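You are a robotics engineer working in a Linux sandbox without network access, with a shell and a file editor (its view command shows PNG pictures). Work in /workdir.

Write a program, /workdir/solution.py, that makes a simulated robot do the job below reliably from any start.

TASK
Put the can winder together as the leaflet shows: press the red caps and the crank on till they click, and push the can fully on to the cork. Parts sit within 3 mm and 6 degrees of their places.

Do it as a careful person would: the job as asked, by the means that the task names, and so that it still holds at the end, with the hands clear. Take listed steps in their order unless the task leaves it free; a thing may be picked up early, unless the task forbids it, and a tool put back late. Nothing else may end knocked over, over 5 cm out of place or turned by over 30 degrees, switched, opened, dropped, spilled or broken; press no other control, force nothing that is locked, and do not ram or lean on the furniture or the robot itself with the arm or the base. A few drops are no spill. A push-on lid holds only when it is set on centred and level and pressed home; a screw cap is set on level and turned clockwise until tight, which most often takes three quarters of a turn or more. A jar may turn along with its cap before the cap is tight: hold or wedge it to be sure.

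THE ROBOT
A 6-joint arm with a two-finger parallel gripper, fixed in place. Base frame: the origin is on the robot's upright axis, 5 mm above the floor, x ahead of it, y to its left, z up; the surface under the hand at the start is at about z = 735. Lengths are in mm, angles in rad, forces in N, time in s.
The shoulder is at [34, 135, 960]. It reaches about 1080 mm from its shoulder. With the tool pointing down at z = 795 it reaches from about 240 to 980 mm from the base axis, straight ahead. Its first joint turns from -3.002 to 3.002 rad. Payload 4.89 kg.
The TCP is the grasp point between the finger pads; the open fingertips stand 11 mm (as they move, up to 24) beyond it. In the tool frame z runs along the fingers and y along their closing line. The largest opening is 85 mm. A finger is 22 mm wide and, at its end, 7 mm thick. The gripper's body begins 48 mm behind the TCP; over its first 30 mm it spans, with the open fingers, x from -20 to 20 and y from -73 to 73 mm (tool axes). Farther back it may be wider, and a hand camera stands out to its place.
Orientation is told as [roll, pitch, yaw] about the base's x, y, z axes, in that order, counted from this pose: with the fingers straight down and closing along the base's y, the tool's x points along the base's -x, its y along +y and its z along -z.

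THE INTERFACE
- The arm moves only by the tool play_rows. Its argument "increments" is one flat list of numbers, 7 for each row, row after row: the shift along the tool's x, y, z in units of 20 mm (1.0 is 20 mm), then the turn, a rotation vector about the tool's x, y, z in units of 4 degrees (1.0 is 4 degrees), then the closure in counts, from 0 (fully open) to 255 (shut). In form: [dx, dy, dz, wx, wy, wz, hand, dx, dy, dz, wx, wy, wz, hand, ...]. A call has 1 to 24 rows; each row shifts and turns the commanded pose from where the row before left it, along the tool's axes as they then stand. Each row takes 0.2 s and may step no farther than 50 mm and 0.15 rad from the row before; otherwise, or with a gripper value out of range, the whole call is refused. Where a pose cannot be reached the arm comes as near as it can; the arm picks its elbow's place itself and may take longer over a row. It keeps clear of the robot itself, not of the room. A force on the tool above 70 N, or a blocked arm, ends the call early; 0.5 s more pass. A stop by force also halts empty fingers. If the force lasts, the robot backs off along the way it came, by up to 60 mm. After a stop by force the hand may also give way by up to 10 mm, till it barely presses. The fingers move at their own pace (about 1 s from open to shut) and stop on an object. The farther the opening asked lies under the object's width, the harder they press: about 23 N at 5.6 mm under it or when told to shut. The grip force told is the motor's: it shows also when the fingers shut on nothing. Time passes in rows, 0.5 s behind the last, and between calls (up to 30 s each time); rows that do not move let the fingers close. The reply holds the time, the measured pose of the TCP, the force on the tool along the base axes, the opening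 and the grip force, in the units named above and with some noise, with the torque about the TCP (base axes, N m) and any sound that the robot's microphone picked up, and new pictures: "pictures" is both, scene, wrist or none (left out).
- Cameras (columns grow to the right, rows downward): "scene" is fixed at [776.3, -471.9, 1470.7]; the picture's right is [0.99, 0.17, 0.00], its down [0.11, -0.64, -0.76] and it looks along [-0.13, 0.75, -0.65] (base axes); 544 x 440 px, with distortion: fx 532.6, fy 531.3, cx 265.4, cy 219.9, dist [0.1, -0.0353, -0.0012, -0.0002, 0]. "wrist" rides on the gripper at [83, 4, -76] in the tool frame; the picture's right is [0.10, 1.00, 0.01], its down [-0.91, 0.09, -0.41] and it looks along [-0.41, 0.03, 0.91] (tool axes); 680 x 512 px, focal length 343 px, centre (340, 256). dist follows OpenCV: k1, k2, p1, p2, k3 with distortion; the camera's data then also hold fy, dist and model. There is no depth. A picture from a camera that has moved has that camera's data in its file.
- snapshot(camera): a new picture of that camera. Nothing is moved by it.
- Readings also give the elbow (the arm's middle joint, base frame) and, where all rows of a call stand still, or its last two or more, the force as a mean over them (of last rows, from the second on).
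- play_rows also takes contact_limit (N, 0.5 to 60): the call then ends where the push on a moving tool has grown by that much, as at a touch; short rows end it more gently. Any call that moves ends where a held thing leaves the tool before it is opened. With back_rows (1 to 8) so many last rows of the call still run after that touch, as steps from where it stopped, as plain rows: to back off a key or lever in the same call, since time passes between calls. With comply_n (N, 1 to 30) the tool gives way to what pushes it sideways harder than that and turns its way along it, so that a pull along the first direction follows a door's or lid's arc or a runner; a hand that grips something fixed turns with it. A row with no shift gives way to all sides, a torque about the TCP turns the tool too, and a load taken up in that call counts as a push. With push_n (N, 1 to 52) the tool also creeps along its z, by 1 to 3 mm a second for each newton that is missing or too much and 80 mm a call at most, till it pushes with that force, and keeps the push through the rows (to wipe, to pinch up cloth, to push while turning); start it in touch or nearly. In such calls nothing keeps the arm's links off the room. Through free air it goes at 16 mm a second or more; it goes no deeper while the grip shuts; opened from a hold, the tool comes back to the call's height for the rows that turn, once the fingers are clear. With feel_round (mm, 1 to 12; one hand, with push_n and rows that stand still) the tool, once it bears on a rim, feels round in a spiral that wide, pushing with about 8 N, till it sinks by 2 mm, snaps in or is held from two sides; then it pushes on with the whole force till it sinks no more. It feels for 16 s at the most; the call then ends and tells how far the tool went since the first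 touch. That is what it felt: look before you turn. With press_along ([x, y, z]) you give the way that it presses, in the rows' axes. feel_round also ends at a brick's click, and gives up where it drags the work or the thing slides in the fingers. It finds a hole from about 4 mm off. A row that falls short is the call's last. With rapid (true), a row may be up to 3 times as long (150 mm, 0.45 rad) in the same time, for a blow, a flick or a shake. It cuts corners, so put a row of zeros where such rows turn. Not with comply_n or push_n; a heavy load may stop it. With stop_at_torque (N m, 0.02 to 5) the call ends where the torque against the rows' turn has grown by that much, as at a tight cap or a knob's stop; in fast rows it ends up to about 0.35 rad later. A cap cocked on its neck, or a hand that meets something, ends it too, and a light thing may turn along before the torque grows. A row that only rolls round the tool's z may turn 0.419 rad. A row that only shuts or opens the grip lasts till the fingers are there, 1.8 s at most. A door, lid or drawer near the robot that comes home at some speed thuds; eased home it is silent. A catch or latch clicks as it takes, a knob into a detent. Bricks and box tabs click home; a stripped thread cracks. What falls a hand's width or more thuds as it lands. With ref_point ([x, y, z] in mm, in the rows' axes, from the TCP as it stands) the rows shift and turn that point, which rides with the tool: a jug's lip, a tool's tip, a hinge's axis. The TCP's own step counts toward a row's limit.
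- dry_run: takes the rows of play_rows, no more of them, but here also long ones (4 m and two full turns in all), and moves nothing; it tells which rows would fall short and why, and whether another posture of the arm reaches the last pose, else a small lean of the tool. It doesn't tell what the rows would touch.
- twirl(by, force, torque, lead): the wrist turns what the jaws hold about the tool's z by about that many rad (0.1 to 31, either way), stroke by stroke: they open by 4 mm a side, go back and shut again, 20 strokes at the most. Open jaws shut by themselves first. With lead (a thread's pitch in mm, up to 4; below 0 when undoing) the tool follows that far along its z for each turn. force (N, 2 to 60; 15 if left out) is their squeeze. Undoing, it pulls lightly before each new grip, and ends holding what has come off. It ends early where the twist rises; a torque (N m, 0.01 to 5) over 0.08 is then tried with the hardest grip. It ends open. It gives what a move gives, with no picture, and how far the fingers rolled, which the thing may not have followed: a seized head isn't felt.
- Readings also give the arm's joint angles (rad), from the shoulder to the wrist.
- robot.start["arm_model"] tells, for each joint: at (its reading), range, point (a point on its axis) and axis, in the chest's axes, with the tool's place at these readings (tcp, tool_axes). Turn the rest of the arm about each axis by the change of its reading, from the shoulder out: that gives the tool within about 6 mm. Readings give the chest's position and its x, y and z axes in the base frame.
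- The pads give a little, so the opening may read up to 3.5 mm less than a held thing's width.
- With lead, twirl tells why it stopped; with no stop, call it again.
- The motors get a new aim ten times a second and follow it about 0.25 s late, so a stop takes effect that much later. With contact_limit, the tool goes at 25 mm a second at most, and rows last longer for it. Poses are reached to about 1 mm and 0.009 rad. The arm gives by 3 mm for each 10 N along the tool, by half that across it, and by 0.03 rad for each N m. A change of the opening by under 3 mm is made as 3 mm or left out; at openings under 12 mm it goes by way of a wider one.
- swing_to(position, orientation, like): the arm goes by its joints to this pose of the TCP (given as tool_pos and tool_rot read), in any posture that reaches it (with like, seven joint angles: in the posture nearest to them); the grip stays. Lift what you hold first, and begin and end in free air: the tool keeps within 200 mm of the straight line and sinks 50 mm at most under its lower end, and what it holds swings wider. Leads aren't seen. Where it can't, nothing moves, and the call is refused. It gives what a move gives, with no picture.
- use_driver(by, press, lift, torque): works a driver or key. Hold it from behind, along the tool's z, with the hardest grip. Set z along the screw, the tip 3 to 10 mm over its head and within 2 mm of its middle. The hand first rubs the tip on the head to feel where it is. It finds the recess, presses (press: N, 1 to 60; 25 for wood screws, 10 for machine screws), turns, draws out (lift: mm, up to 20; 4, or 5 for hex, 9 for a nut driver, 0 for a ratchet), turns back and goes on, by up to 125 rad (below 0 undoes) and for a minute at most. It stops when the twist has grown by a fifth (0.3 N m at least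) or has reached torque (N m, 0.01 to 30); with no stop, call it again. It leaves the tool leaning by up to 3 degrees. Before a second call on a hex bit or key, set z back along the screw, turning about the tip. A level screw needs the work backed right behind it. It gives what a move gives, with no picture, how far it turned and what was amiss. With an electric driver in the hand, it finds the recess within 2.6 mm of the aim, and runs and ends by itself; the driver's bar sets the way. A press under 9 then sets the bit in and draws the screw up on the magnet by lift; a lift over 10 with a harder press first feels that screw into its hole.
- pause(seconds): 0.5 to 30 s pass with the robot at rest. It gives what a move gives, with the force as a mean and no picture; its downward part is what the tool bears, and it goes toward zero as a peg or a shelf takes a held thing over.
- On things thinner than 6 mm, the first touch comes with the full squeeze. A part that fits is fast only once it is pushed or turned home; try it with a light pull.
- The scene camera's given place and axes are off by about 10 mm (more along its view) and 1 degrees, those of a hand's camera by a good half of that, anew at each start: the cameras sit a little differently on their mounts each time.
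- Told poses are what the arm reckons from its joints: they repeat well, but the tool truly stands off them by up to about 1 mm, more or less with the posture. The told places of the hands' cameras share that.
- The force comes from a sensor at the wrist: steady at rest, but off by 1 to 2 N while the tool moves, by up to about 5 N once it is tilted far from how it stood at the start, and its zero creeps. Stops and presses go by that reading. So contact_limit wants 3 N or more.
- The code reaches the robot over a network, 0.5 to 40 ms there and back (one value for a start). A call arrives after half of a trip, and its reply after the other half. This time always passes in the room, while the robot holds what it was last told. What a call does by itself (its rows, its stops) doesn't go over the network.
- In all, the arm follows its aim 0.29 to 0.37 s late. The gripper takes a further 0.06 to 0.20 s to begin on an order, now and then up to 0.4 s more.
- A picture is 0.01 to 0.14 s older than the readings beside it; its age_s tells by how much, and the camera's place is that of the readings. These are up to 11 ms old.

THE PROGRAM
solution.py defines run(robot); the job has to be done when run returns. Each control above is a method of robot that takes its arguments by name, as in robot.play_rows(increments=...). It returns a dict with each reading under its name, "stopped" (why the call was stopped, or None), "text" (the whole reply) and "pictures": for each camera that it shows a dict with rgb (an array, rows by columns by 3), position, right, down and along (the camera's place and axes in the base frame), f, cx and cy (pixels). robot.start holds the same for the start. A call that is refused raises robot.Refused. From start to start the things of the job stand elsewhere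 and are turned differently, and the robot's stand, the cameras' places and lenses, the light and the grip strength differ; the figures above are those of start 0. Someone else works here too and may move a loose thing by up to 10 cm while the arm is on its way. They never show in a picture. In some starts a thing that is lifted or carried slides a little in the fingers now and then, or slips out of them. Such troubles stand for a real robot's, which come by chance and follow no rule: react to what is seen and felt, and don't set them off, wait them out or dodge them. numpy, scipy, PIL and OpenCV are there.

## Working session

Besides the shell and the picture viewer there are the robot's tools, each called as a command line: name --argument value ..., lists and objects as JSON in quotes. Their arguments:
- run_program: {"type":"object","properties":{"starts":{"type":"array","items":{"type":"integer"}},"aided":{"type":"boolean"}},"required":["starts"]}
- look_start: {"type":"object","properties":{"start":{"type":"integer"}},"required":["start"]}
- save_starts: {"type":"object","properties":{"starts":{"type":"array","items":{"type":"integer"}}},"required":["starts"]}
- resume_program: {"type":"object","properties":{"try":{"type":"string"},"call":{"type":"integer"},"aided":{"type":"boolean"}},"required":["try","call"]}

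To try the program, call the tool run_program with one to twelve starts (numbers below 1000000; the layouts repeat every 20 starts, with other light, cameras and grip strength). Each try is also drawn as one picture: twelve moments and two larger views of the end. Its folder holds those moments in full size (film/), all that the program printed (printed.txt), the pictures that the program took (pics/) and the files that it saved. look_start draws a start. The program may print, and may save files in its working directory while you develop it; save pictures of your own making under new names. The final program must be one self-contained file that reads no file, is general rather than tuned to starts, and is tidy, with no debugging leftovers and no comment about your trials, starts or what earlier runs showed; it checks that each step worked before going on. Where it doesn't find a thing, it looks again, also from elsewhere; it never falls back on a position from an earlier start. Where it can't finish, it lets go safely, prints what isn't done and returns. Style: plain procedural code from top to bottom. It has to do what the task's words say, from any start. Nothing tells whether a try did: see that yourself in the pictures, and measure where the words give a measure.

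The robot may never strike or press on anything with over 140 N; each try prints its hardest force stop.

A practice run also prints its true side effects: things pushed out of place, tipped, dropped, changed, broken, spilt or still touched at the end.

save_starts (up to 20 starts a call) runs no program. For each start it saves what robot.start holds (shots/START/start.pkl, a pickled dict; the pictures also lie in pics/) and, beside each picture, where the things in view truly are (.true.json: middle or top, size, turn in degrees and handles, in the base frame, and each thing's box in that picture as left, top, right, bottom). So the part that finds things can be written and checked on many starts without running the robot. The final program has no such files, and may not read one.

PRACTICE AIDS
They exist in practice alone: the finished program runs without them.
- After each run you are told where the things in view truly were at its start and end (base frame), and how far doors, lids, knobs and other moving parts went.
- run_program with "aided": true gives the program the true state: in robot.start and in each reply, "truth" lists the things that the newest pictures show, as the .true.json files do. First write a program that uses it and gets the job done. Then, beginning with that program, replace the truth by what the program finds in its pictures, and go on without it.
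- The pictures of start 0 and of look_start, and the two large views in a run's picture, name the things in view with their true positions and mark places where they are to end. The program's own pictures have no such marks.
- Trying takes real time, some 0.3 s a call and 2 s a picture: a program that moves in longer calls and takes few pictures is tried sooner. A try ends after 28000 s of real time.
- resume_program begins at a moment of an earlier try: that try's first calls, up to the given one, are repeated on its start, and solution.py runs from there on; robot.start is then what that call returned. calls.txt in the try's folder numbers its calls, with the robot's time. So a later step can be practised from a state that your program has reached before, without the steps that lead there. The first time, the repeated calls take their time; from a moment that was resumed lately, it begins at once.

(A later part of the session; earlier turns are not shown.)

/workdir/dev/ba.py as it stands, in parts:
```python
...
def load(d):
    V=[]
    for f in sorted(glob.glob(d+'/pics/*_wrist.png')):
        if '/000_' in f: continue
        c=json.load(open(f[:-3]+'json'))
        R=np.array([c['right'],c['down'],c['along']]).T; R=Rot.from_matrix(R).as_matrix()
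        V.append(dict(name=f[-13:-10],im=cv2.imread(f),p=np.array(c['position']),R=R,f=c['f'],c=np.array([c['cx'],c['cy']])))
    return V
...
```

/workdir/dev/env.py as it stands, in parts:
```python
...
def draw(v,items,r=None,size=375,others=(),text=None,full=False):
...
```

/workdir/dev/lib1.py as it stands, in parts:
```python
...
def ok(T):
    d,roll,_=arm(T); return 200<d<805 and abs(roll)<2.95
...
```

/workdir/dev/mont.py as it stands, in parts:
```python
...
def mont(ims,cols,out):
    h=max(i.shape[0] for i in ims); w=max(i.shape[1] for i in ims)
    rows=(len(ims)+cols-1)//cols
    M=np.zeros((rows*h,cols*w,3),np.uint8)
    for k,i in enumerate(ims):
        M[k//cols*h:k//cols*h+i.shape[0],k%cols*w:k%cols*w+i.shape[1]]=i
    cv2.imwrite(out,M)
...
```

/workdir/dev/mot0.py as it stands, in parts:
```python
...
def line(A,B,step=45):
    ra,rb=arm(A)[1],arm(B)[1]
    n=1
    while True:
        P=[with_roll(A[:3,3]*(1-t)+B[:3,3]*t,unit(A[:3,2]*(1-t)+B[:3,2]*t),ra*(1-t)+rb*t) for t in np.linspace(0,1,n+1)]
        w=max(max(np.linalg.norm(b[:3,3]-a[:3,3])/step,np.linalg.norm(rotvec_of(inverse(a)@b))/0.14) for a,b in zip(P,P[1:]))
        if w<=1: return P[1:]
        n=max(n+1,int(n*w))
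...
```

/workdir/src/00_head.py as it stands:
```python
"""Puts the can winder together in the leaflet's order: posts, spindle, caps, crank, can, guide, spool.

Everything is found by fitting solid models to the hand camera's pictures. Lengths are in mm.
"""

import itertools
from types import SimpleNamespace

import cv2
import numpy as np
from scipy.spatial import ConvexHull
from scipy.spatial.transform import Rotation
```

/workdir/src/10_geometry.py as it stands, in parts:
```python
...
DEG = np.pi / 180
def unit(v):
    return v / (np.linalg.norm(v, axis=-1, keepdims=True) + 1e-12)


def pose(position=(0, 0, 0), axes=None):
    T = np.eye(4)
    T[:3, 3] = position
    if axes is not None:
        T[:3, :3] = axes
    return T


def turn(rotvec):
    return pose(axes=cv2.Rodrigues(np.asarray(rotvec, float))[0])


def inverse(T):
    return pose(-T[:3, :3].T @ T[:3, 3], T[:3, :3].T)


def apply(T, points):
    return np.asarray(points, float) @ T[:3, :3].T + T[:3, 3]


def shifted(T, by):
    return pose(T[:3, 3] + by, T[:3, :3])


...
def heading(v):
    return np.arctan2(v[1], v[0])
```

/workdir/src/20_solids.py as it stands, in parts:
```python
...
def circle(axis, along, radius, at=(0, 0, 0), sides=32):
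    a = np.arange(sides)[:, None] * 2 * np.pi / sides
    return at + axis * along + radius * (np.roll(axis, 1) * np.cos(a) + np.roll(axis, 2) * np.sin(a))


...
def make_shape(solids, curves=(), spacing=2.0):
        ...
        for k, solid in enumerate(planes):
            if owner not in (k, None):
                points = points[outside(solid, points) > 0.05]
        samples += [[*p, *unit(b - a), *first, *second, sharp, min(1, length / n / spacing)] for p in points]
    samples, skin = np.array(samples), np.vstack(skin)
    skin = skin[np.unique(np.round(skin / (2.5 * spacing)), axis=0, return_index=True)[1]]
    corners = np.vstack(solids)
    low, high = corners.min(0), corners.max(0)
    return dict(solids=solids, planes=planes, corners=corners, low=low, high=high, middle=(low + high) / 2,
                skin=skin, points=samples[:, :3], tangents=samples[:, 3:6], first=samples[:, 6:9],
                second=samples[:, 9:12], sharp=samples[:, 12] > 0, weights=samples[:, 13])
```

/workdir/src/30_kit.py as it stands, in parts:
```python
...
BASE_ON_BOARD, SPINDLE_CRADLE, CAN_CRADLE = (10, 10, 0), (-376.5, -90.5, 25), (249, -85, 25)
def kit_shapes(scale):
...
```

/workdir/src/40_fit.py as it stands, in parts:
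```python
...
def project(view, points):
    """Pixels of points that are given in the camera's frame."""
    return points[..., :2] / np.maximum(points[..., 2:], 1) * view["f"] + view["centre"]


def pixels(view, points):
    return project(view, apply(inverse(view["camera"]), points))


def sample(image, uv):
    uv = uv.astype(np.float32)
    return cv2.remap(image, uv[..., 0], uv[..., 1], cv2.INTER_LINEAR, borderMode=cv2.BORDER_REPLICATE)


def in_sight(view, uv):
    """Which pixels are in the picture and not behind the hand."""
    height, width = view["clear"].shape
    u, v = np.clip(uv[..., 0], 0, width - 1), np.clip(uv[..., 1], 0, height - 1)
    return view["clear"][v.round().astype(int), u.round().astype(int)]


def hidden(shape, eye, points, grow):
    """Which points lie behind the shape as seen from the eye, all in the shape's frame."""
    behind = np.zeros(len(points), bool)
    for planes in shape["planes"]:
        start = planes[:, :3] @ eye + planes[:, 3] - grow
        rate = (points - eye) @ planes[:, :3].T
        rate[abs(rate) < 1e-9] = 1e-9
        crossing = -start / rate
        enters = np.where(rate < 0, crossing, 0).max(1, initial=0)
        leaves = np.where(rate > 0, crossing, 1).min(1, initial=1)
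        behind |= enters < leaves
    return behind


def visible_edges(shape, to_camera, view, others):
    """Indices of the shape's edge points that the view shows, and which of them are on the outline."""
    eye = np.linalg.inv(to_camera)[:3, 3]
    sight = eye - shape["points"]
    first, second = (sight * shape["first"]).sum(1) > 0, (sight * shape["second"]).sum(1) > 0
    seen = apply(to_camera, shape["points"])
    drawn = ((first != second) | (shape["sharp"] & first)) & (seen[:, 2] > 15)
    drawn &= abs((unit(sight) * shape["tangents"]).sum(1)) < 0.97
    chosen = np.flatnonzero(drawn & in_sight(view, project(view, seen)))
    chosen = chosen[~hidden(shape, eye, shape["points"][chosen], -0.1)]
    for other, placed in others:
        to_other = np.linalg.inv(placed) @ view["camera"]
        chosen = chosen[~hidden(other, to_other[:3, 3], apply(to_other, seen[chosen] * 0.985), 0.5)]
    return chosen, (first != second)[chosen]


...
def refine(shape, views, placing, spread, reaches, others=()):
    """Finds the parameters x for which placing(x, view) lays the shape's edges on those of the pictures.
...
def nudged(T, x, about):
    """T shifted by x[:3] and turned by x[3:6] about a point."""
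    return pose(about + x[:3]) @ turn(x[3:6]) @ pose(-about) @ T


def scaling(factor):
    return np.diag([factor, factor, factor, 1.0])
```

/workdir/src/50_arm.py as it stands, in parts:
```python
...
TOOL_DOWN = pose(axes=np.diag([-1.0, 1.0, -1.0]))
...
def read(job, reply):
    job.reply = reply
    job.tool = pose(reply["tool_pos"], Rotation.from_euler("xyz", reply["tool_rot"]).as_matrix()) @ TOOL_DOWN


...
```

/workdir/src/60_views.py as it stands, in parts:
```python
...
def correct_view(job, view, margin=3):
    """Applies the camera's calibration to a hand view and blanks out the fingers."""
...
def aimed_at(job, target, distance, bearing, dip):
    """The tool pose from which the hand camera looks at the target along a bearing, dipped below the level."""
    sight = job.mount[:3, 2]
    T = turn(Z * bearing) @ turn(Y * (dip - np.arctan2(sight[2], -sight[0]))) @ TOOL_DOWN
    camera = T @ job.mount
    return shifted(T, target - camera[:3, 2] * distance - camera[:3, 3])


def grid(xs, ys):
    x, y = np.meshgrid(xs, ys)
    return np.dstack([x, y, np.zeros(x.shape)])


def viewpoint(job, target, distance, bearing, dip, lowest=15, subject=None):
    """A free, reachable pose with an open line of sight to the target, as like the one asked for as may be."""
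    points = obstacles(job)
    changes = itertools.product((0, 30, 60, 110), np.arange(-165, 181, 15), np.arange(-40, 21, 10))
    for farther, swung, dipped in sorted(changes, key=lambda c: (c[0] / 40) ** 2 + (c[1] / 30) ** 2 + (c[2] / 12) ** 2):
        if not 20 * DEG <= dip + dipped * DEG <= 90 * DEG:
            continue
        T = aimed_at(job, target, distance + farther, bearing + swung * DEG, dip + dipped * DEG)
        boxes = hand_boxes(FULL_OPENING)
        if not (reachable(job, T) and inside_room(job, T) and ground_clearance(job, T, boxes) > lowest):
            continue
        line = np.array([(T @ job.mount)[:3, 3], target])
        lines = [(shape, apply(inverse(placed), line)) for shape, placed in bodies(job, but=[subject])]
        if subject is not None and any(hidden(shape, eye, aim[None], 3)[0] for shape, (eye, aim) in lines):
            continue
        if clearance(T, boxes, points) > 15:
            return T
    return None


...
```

View /workdir/view/a.png

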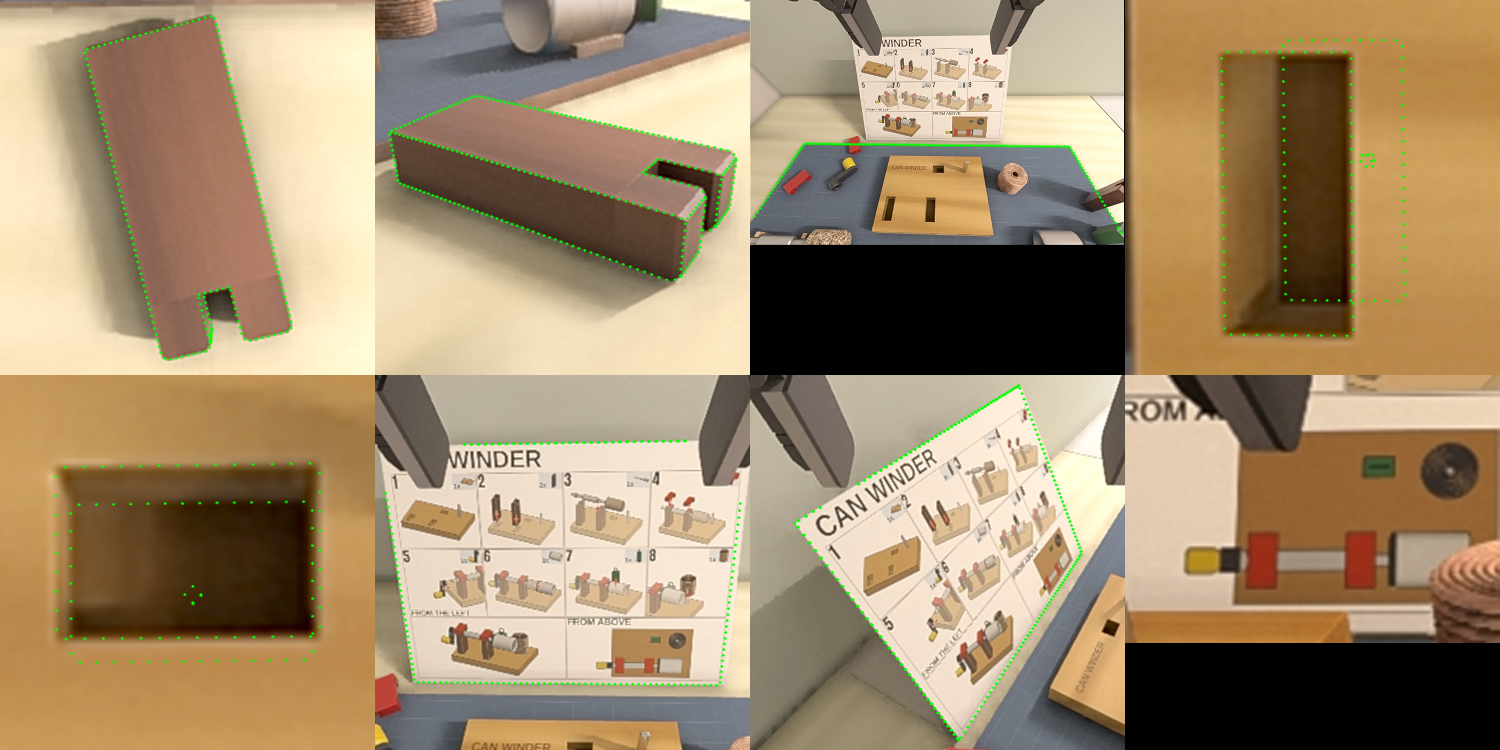

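```bash
cd /workdir; cat >> src/40_fit.py <<'E'


def fit_pose(shape, T, views, spread, reaches=(6, 4, 2.5, 2), others=(), axes=np.eye(4)):
    """The pose near T that fits the views best, and how well. The spread holds along and about the given axes."""
    middle, frame = apply(T, shape["middle"]), np.kron(np.eye(2), axes[:3, :3])
    x, quality = refine(shape, views, lambda x, view: inverse(view["camera"]) @ nudged(T, frame @ x, middle),
                        spread, reaches, others)
    return nudged(T, frame @ x, middle), quality


def edge_maps(view, shrink):
    """For eight directions, how clearly an edge runs through or near each pixel of the shrunken picture."""
    if ("edges", shrink) not in view:
        small = cv2.resize(view["tones"], None, fx=1 / shrink, fy=1 / shrink, interpolation=cv2.INTER_AREA)
        du, dv = (cv2.Sobel(small, -1, *order, scale=0.25) for order in ((1, 0), (0, 1)))
        uu, vv, uv = (du * du).sum(2), (dv * dv).sum(2), (du * dv).sum(2)
        direction, clarity = 0.5 * np.arctan2(2 * uv, uu - vv), (uu + vv) / (uu + vv + 22 ** 2)
        maps = [clarity * np.cos(direction - k * np.pi / 8) ** 10 for k in range(8)]
        maps = [cv2.GaussianBlur(cv2.dilate(m, np.ones((3, 3))), (0, 0), 1.0) for m in maps]
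        view["edges", shrink] = np.array(maps, np.float16)
    return view["edges", shrink]


def rate_shifts(shape, T, shifts, views, others=(), tint=None):
    """For each shift of the pose T, how well the shape's edges, and its colour if given, agree with the views."""
    total, weight = np.zeros(len(shifts)), np.full(len(shifts), 10.0)
    for view in views:
        to_camera = inverse(view["camera"]) @ T
        chosen, outline = visible_edges(shape, to_camera, view, others, anywhere=True)
        if len(chosen) < 5:
            continue
        length = np.cumsum(shape["weights"][chosen] * np.where(outline, 1, 0.5))
        picks = np.searchsorted(length, np.linspace(0, length[-1], 60, endpoint=False))
        chosen, outline = chosen[picks], outline[picks]
        points = apply(to_camera, shape["points"][chosen])
        along, outward = (project(view, points + 0.2 * v[chosen] @ to_camera[:3, :3].T) - project(view, points)
                          for v in (shape["tangents"], shape["first"] + shape["second"]))
        normal = unit(along)[:, ::-1] * [-1, 1]
        normal *= np.where((normal * outward).sum(1) < 0, -1, 1)[:, None]
        uv = project(view, points + (shifts @ view["camera"][:3, :3])[:, None])
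        shrink = int(2 ** np.clip(np.round(np.log2(1.3 * view["f"] / points[:, 2].mean())), 0, 2))
        maps = edge_maps(view, shrink)
        u, v = np.clip((uv + 0.5) // shrink, 0, np.array(maps.shape[:0:-1]) - 1).astype(int).transpose(2, 0, 1)
        merit = maps[np.round(heading(normal.T) * 8 / np.pi).astype(int) % 8, v, u].astype(float)
        if tint is not None:
            within, without = (sample(tint(view), uv + side * 3 * shrink * normal) for side in (-1, 1))
            merit = merit * (0.3 + 0.7 * within) + 0.5 * (within - outline * without)
        seen = in_sight(view, uv)
        total, weight = total + (merit * seen).sum(1), weight + seen.sum(1)
    return total / weight


def best_placings(shape, poses, radius, views, others=(), tint=None, keep=1, axes=np.eye(4)):
    """Slides each pose over a disc in the x-y plane of the axes; gives the best few outcomes."""
    shifts = grid(*[np.arange(-radius, radius + 1, 4)] * 2).reshape(-1, 3)
    shifts = shifts[np.linalg.norm(shifts, axis=1) <= radius + 2] @ axes[:3, :3].T
    outcomes = []
    for T in poses:
        merit = rate_shifts(shape, T, shifts, views, others, tint)
        outcomes.append((merit.max(), shifted(T, shifts[merit.argmax()])))
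    return [T for _, T in sorted(outcomes, key=lambda outcome: -outcome[0])[:keep]]
E
python3 - <<'E'
import re
p='/workdir/src/40_fit.py'; s=open(p).read()
s=s.replace('def visible_edges(shape, to_camera, view, others):','def visible_edges(shape, to_camera, view, others, anywhere=False):')
s=s.replace('chosen = np.flatnonzero(drawn & in_sight(view, project(view, seen)))','chosen = np.flatnonzero(drawn & (anywhere | in_sight(view, project(view, seen))))')
s=s.replace('''    behind = np.zeros(len(points), bool)
    for planes in shape["planes"]:
        start = planes[:, :3] @ eye + planes[:, 3] - grow
        rate = (points - eye) @ planes[:, :3].T
''','''    behind = np.zeros(len(points), bool)
    sight, middle = points - eye, shape["middle"] - eye
    nearest = sight * np.clip(sight @ middle / (sight ** 2).sum(1), 0, 1)[:, None]
    near = ((nearest - middle) ** 2).sum(1) < (shape["radius"] + abs(grow)) ** 2
    for planes in shape["planes"] if near.any() else ():
        start = planes[:, :3] @ eye + planes[:, 3] - grow
        rate = sight[near] @ planes[:, :3].T
''').replace('behind |= enters < leaves','behind[near] |= enters < leaves')
open(p,'w').write(s)
p='/workdir/src/20_solids.py'; s=open(p).read()
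s=s.replace('''middle=(low + high) / 2,
                skin=skin, points=samples[:, :3], tangents=samples[:, 3:6], first=samples[:, 6:9],
                second=''','''middle=(low + high) / 2,
                radius=np.linalg.norm(high - low) / 2, skin=skin, points=samples[:, :3], tangents=samples[:, 3:6],
                first=samples[:, 6:9], second=''')
open(p,'w').write(s)
p='/workdir/src/60_views.py'; s=open(p).read()
i=s.index('\n\ndef grid'); j=s.index('\n\ndef viewpoint')
open('/workdir/src/10_geometry.py','a').write(s[i:j]); open(p,'w').write(s[:i]+s[j:])
E
cat >> src/70_survey.py <<'E'


def calibrate(job, views):
    """Finds the base's pose, the kit's scale and the error in the hand camera's told pose, all from the base."""
    shape = kit_shapes(1)["base"]
    guess, radius, turns, sightings = job.board @ pose(BASE_ON_BOARD), 100, np.arange(-10, 11, 2), []
    for view in views:
        if in_sight(view, pixels(view, apply(guess, job.shapes["base"]["points"]))).mean() < 0.6:
            continue
        T = best_placings(job.shapes["base"], [guess @ turn(Z * a * DEG) for a in turns], radius, [view])[0]
        T, quality = fit_pose(job.shapes["base"], T, [view], (20, 20, 20, 0.02, 0.02, 0.05), (8, 6, 4, 3, 2))
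        if quality > 0.55:
            sightings.append((view, pixels(view, apply(T, shape["corners"][:8] * job.scale))))
            if len(sightings) == 1:
                guess, radius, turns = pose(T[:3, 3]) @ turn(Z * heading(T[:3, 0])), 60, (-1.5, 0, 1.5)
    if len(sightings) < 4:
        return None
    spread = np.array([50, 50, 50, 0.0005, 0.0005, 0.1, 0.05, 8, 8, 8, 0.015, 0.015, 0.015])

    def placing(x, view):
        camera = view["told"] @ pose(x[7:10]) @ turn(x[10:])
        return inverse(camera) @ nudged(guess, x, guess[:3, 3]) @ scaling(job.scale + x[6])

    def misses(x):
        gaps = [project(view, apply(placing(x, view), shape["corners"][:8])) - uv for view, uv in sightings]
        return np.r_[np.ravel(gaps), x / spread]

    rough = least_squares(misses, np.zeros(13), loss="soft_l1", x_scale=spread).x
    x, quality = refine(shape, views, lambda x, view: placing(rough + x, view), spread, (4, 3, 2, 2))
    x += rough
    if quality < 0.6:
        return None
    job.scale, job.camera_error = job.scale + x[6], pose(x[7:10]) @ turn(x[10:])
    job.shapes, job.mount = kit_shapes(job.scale), job.mount @ job.camera_error
    base = nudged(guess, x, guess[:3, 3])
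    DEBUG('calibrate', len(sightings), quality, x[6:10], x[10:] / DEG)
    return pose(base[:3, 3]) @ turn(Z * heading(base[:3, 0]))
E
sed -i 's/^from scipy.spatial import ConvexHull/from scipy.optimize import least_squares\nfrom scipy.spatial import ConvexHull/' src/00_head.py
cat >> dev/env.py <<'E'
def DEBUG(*a): 
    if os.environ.get('V'): print(*[round(float(x),3) if isinstance(x,(float,np.floating)) else x for x in a])
def SHOW(*a,**k): pass
SURVEYS=sorted(glob.glob('/workdir/runs/*/survey.pkl'),key=lambda f:int(f.split('start')[1].split('/')[0]))
def load_survey(f):
    D=pickle.load(open(f,'rb'))
    job=SimpleNamespace(arm=SimpleNamespace(**D['arm']),scale=0.965,shapes=kit_shapes(0.965),camera_error=np.eye(4),closure=0,things=[],held=None,board=D['board'],mount=D['mount'])
    for v in D['views']: v['tones']=v['tones'].astype(np.float32); correct_view(job,v,8)
    g=lambda T:T['things'] if isinstance(T,dict) else T
    T=list(g(D['truth']))
    T+=[t for t in g(D['truth2']) if not any(u['name']==t['name'] for u in T)]
    return int(f.split('start')[1].split('/')[0]),job,D['views'],T
def pmap(fn,items):
    import multiprocessing as mp
    with mp.Pool(2) as p: return p.map(fn,items,1)
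E
sed -i '1a os.environ["OPENBLAS_NUM_THREADS"]="1"' dev/env.py
cat > dev/t_cal.py <<'E'
from env import *
def one(f):
    s,job,views,T=load_survey(f); t=time.time()
    B=calibrate(job,views)
    if B is None: return f'{s} FAIL'
    b=[t for t in T if t['name']=='winder base'][0]; bd=[t for t in T if 'board' in t['name']][0]
    for v in views: correct_view(job,v)
    P,q=fit_pose(job.shapes['board'],B@pose(-np.array(BASE_ON_BOARD)*job.scale),views,(5,5,2,1e-4,1e-4,.02))
    os.makedirs('/workdir/cache',exist_ok=True); pickle.dump((job.scale,job.camera_error,job.mount,B),open(f'/workdir/cache/cal{s}.pkl','wb'))
    return f"{s} err {B[:3,3]-[*b['centre'][:2],b['foot_top_z'][0]]} scale {job.scale:.4f} d {1000*(job.scale-bd['size'][0]/800):.1f} cam {job.camera_error[:3,3]} board {(inverse(B)@P)[:3,3]/job.scale} {q:.2f} t {time.time()-t:.1f}"
print('\n'.join(pmap(one,SURVEYS)))
E
cd dev; time python3 t_cal.py
```

```text
0 err [-0.1  -0.37  0.18] scale 0.9297 d -0.3 cam [-3.59 -1.3   4.43] board [-9.96 -9.85 -0.88] 0.90 t 1.8
1 err [-0.36  0.13  0.37] scale 0.9383 d 0.8 cam [ 6.22  3.75 -3.14] board [-10.19  -9.75  -1.47] 0.85 t 1.8
2 err [-0.65 -0.17 -0.04] scale 0.9893 d -0.7 cam [1.32 7.16 4.22] board [-10.03  -9.94  -0.58] 0.90 t 1.8
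3 err [-1.53  0.21 -0.41] scale 0.9634 d -1.6 cam [ 0.27 -1.22 13.68] board [-10.28 -10.01  -0.62] 0.82 t 1.6
4 err [-0.01  0.11 -0.42] scale 0.9490 d 0.2 cam [ 7.03 -0.88  7.79] board [-9.77 -9.89 -0.69] 0.91 t 1.6
5 err [ 0.52  0.38 -0.1 ] scale 0.9907 d 0.7 cam [-3.12 -0.88 -1.4 ] board [-9.97 -9.74 -1.14] 0.84 t 1.6
6 err [-0.72 -0.33  0.96] scale 0.9987 d -0.1 cam [0.3  2.51 8.26] board [-10.14  -9.83  -1.05] 0.89 t 1.6
7 err [ 0.18  0.17 -0.17] scale 0.9268 d 0.5 cam [ 0.89 -2.77 -6.72] board [-10.11  -9.58  -1.22] 0.87 t 1.6
8 err [-0.69  0.07 -0.07] scale 0.9572 d -0.3 cam [3.37 0.15 8.94] board [-10.4   -9.78  -0.85] 0.85 t 1.8
9 err [ 0.31  0.53 -0.8 ] scale 0.9310 d 1.0 cam [1.16 3.11 2.87] board [-10.22  -9.79  -1.12] 0.90 t 2.1
10 err [-0.87  0.39  0.63] scale 0.9767 d 0.5 cam [ -4.42   0.15 -10.06] board [-10.    -9.73  -1.2 ] 0.85 t 1.5
11 err [ 0.07 -0.12 -0.28] scale 0.9785 d -0.3 cam [3.61 2.13 7.66] board [-10.32  -9.9   -0.58] 0.89 t 1.5
12 err [ 0.22 -0.77  0.58] scale 0.9404 d 0.4 cam [-2.19  1.67 -6.28] board [-9.98 -9.68 -0.96] 0.87 t 2.0
13 err [-0.27  0.27 -0.66] scale 0.9997 d 0.9 cam [-3.34 -0.57 -7.98] board [-10.41  -9.86  -0.99] 0.91 t 1.9
14 FAIL
15 err [-0.37  0.45 -0.52] scale 0.9368 d 0.6 cam [-3.73 -5.32 10.06] board [-10.31  -9.94  -0.68] 0.92 t 1.8
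16 err [ 0.1  -0.41 -0.57] scale 0.9332 d 0.7 cam [-2.22 -1.87 -5.3 ] board [-10.37  -9.71  -1.06] 0.86 t 1.8
17 err [-0.5   0.29 -0.43] scale 0.9707 d 0.7 cam [-1.34 -4.36 -5.28] board [-10.18  -9.76  -1.25] 0.89 t 1.8
18 err [-0.69  0.85  0.85] scale 0.9493 d 0.6 cam [ 5.77 -5.82 -3.39] board [-10.34  -9.66  -1.47] 0.86 t 1.8
19 err [-0.62 -0.47 -0.59] scale 0.9847 d 0.9 cam [4.88 3.07 8.69] board [-10.06  -9.83  -1.5 ] 0.80 t 1.4
23 err [-0.64 -0.17  0.49] scale 0.9662 d 1.2 cam [-4.29 -2.21  5.37] board [-9.96 -9.64 -1.39] 0.77 t 1.5
27 err [-0.05 -0.55 -0.04] scale 0.9265 d 0.2 cam [-3.7   3.86 -5.67] board [-10.41  -9.8   -1.25] 0.88 t 2.2
32 err [-0.03 -0.05  0.46] scale 0.9400 d -0.0 cam [-3.13 -4.69 -2.43] board [-10.14  -9.94  -0.56] 0.88 t 1.8
38 err [-0.96  0.05 -0.48] scale 0.9472 d -1.6 cam [-2.64 -5.97  9.56] board [-9.96 -9.98 -0.88] 0.89 t 1.5
real	0m27.034s
user	0m51.194s
sys	0m0.693s
```

```bash
cd /workdir/dev; cat > t.py <<'E'
from env import *
s,job,views,T=load_survey('/workdir/runs/007_start14/survey.pkl')
b=[t for t in T if t['name']=='winder base'][0]; B=pose([*b['centre'][:2],b['foot_top_z'][0]])@turn(Z*b['yaw']*DEG)
ims=[]
for v in views:
    P=best_placings(job.shapes['base'],[B],60,[v])[0]
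    P,q=fit_pose(job.shapes["base"], P, [v], (20, 20, 20, 0.02, 0.02, 0.05), (8, 6, 4, 3, 2))
    ims.append(draw(v,[(job.shapes['base'],P)],full=True,size=480,text='%.2f'%q))
mont(ims,3,'/workdir/view/a.png')
E
python3 t.py
```

```text
(no output)
```

View /workdir/view/a.png

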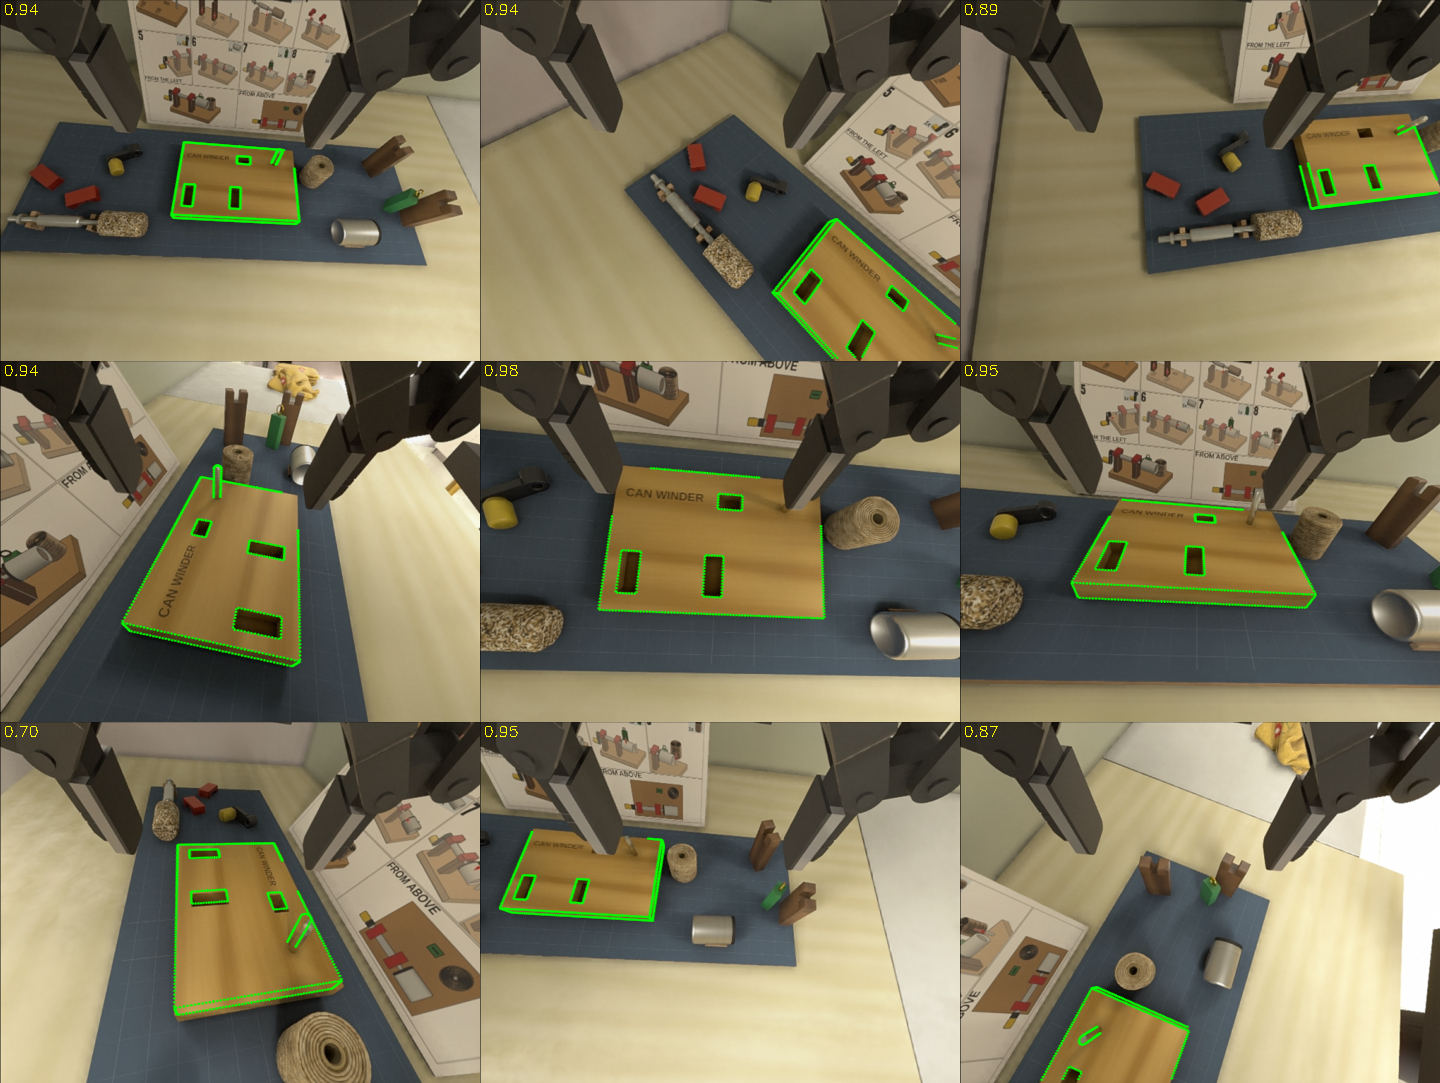

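```bash
cd /workdir/dev; sed -i 's/^        if quality > 0.55:/        DEBUG("sighting", quality, T[:3, 3], heading(T[:3, 0]) \/ DEG)\n&/' ../src/70_survey.py; cat > t.py <<'E'
from env import *
s,job,views,T=load_survey('/workdir/runs/007_start14/survey.pkl')
print(calibrate(job,views))
E
V=1 python3 t.py
```

```text
sighting 0.942 [612.04 325.86 771.06] -82.891
sighting 0.945 [623.12 335.08 764.09] -82.77
sighting 0.931 [621.91 311.37 764.36] -82.787
None
```

```bash
cd /workdir/dev; python3 - <<'E'
p='/workdir/src/70_survey.py'; s=open(p).read()
s=s.replace('.mean() < 0.6:','.mean() < 0.35:')
s=s.replace('''        T = best_placings(job.shapes["base"], [guess @ turn(Z * a * DEG) for a in turns], radius, [view])[0]
        T, quality = fit_pose(job.shapes["base"], T, [view], (20, 20, 20, 0.02, 0.02, 0.05), (8, 6, 4, 3, 2))
''','''        poses = [guess @ pose(Z * lift) @ turn(Z * a * DEG) for a in turns for lift in (-20, -10, 0, 10, 20)]
        T, quality = max((fit_pose(job.shapes["base"], T, [view], (20, 20, 20, 0.02, 0.02, 0.05), (8, 6, 4, 3, 2))
                          for T in best_placings(job.shapes["base"], poses, radius, [view], keep=3)),
                         key=lambda fit: fit[1])
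''').replace('if quality > 0.55:','if quality > 0.65:')
open(p,'w').write(s)
p='/workdir/src/60_views.py'; s=open(p).read()
s=s.replace('''    sight = job.mount[:3, 2]
    T = turn(Z * bearing) @ turn(Y * (dip - np.arctan2(sight[2], -sight[0]))) @ TOOL_DOWN
    camera = T @ job.mount
    return shifted(T, target - camera[:3, 2] * distance - camera[:3, 3])
''','''    sight = job.mount[:3, :3] @ unit(Z - 0.15 * Y)
    T = turn(Z * bearing) @ turn(Y * (dip - np.arctan2(sight[2], -sight[0]))) @ TOOL_DOWN
    return shifted(T, target - apply(T, job.mount[:3, 3] + sight * distance))
''')
open(p,'w').write(s)
E
python3 t_cal.py | awk '{print $1,$2,$3,$4,$5,$6,$7,$8,$9,$10}' | paste - - ; cat >> env.py <<'E'
KIND={'slotted post':'post','winder spindle':'spindle','edged can':'can','twine spool':'spool','green twine guide':'guide','red post cap':'cap','crank':'crank'}
def load_cal(f):
    s,job,views,T=load_survey(f)
    job.scale,job.camera_error,job.mount,B=pickle.load(open(f'/workdir/cache/cal{s}.pkl','rb'))
    job.shapes=kit_shapes(job.scale); job.board=B@pose(-np.array(BASE_ON_BOARD)*job.scale)
    for v in views: correct_view(job,v)
    return s,job,views,T,B
E
cat > t_col.py <<'E'
from env import *
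def one(f):
    s,job,views,T,B=load_cal(f); out={}
    def at(P):
        c=[]
        for v in views:
            uv=pixels(v,P); ok=in_sight(v,uv)
            if ok.mean()>.5: c.append(np.median(sample(v['tones'],uv[None])[0][ok],0))
        return np.array(c).reshape(-1,3)
    rng=np.random.default_rng(0); J=rng.uniform(-4,4,(20,3))
    for t in T:
        k=KIND.get(t['name'])
        if k in('post','can','spool','guide','cap'): out.setdefault(k,[]).extend(at(np.array(t['centre'])+J))
        if k=='crank':
            c=[at(np.array(t['centre'])+J+25*np.array([np.cos(a),np.sin(a),0])) for a in np.arange(0,6.3,.3)]
            out['knob']=list(max(c,key=lambda c:(c[:,0]-c[:,2]).min()))
    out['cork']=list(at(apply(job.board,np.array([-190,-90,25])*job.scale)+J))
    out['base']=list(at(apply(B,np.array([60,-30,30]))+J*[4,4,0]))
    out['board']=list(at(apply(B,np.array([-140,80,0]))+J*[2,4,0]))
    out['table']=[c for x in(-300,0,300) for c in at(apply(B,np.array([x,-190,-9]))+J*[4,4,0])]
    out['leaf']=list(at(apply(B,np.array([-50,160,10]))+J*[30,0,0]))
    return {k:np.array(v) for k,v in out.items()}
R=pmap(one,SURVEYS)
col=dict(post=(0,0,0),can=(128,128,128),spool=(255,0,255),guide=(0,160,0),cap=(0,0,255),knob=(0,200,220),cork=(120,0,120),base=(0,120,255),board=(255,0,0),table=(200,200,0),leaf=(0,255,0))
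ims=[np.full((560,500,3),255,np.uint8) for _ in range(3)]
for im in ims:
    for g in np.arange(-1,2.6,.5): cv2.line(im,(int(150+g*200),0),(int(150+g*200),560),(200,200,200)); cv2.line(im,(0,int(440-g*200)),(500,int(440-g*200)),(200,200,200)); cv2.putText(im,str(g),(int(150+g*200),555),0,.4,0); cv2.putText(im,str(g),(0,int(440-g*200)),0,.4,0)
for r in R:
    w=np.log(np.median(r['leaf'],0)+8)
    for k,c in r.items():
        for l in np.log(c.reshape(-1,3)+8):
            m=l-w
            for im,(x,y) in zip(ims,((l[0]-l[1],l[1]-l[2]),(m[0]-m[1],m[1]-m[2]),(m[0]-m[1],m[1]+1.5))): cv2.circle(im,(int(150+x*200),int(440-y*200)),1,col[k],-1)
for i,k in enumerate(col): cv2.putText(ims[0],k,(420,20+16*i),0,.5,col[k],2)
mont(ims,3,'/workdir/view/a.png')
E
python3 t_col.py
```

```text
0 err [-0.1 -0.37 0.18] scale 0.9297 d -0.3 cam	1 err [-0.36 0.13 0.38] scale 0.9383 d 0.8 cam
2 err [-0.65 -0.17 -0.04] scale 0.9893 d -0.7 cam	3 err [-1.53 0.21 -0.42] scale 0.9634 d -1.6 cam
4 err [-0.01 0.1 -0.42] scale 0.9490 d 0.2 cam	5 err [ 0.52 0.38 -0.1 ] scale 0.9907 d
6 err [-0.72 -0.33 0.96] scale 0.9987 d -0.1 cam	7 err [ 0.18 0.17 -0.17] scale 0.9268 d 0.5
8 err [-0.69 0.07 -0.07] scale 0.9572 d -0.3 cam	9 err [ 0.31 0.53 -0.8 ] scale 0.9310 d
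10 err [-0.87 0.39 0.63] scale 0.9767 d 0.5 cam	11 err [ 0.07 -0.12 -0.28] scale 0.9785 d -0.3
12 err [ 0.22 -0.77 0.59] scale 0.9404 d 0.4	13 err [-0.27 0.27 -0.66] scale 0.9997 d 0.9 cam
14 err [-0.33 0.14 0.19] scale 0.9935 d -0.2 cam	15 err [-0.37 0.45 -0.52] scale 0.9368 d 0.6 cam
16 err [ 0.1 -0.41 -0.57] scale 0.9332 d 0.7	17 err [-0.5 0.29 -0.43] scale 0.9707 d 0.7 cam
18 err [-0.69 0.85 0.85] scale 0.9493 d 0.6 cam	19 err [-0.62 -0.47 -0.6 ] scale 0.9847 d 0.9
23 err [-0.64 -0.17 0.49] scale 0.9662 d 1.2 cam	27 err [-0.05 -0.54 -0.04] scale 0.9265 d 0.3 cam
32 err [-0.03 -0.05 0.46] scale 0.9400 d -0.0 cam	38 err [-0.96 0.05 -0.48] scale 0.9472 d -1.6 cam
```

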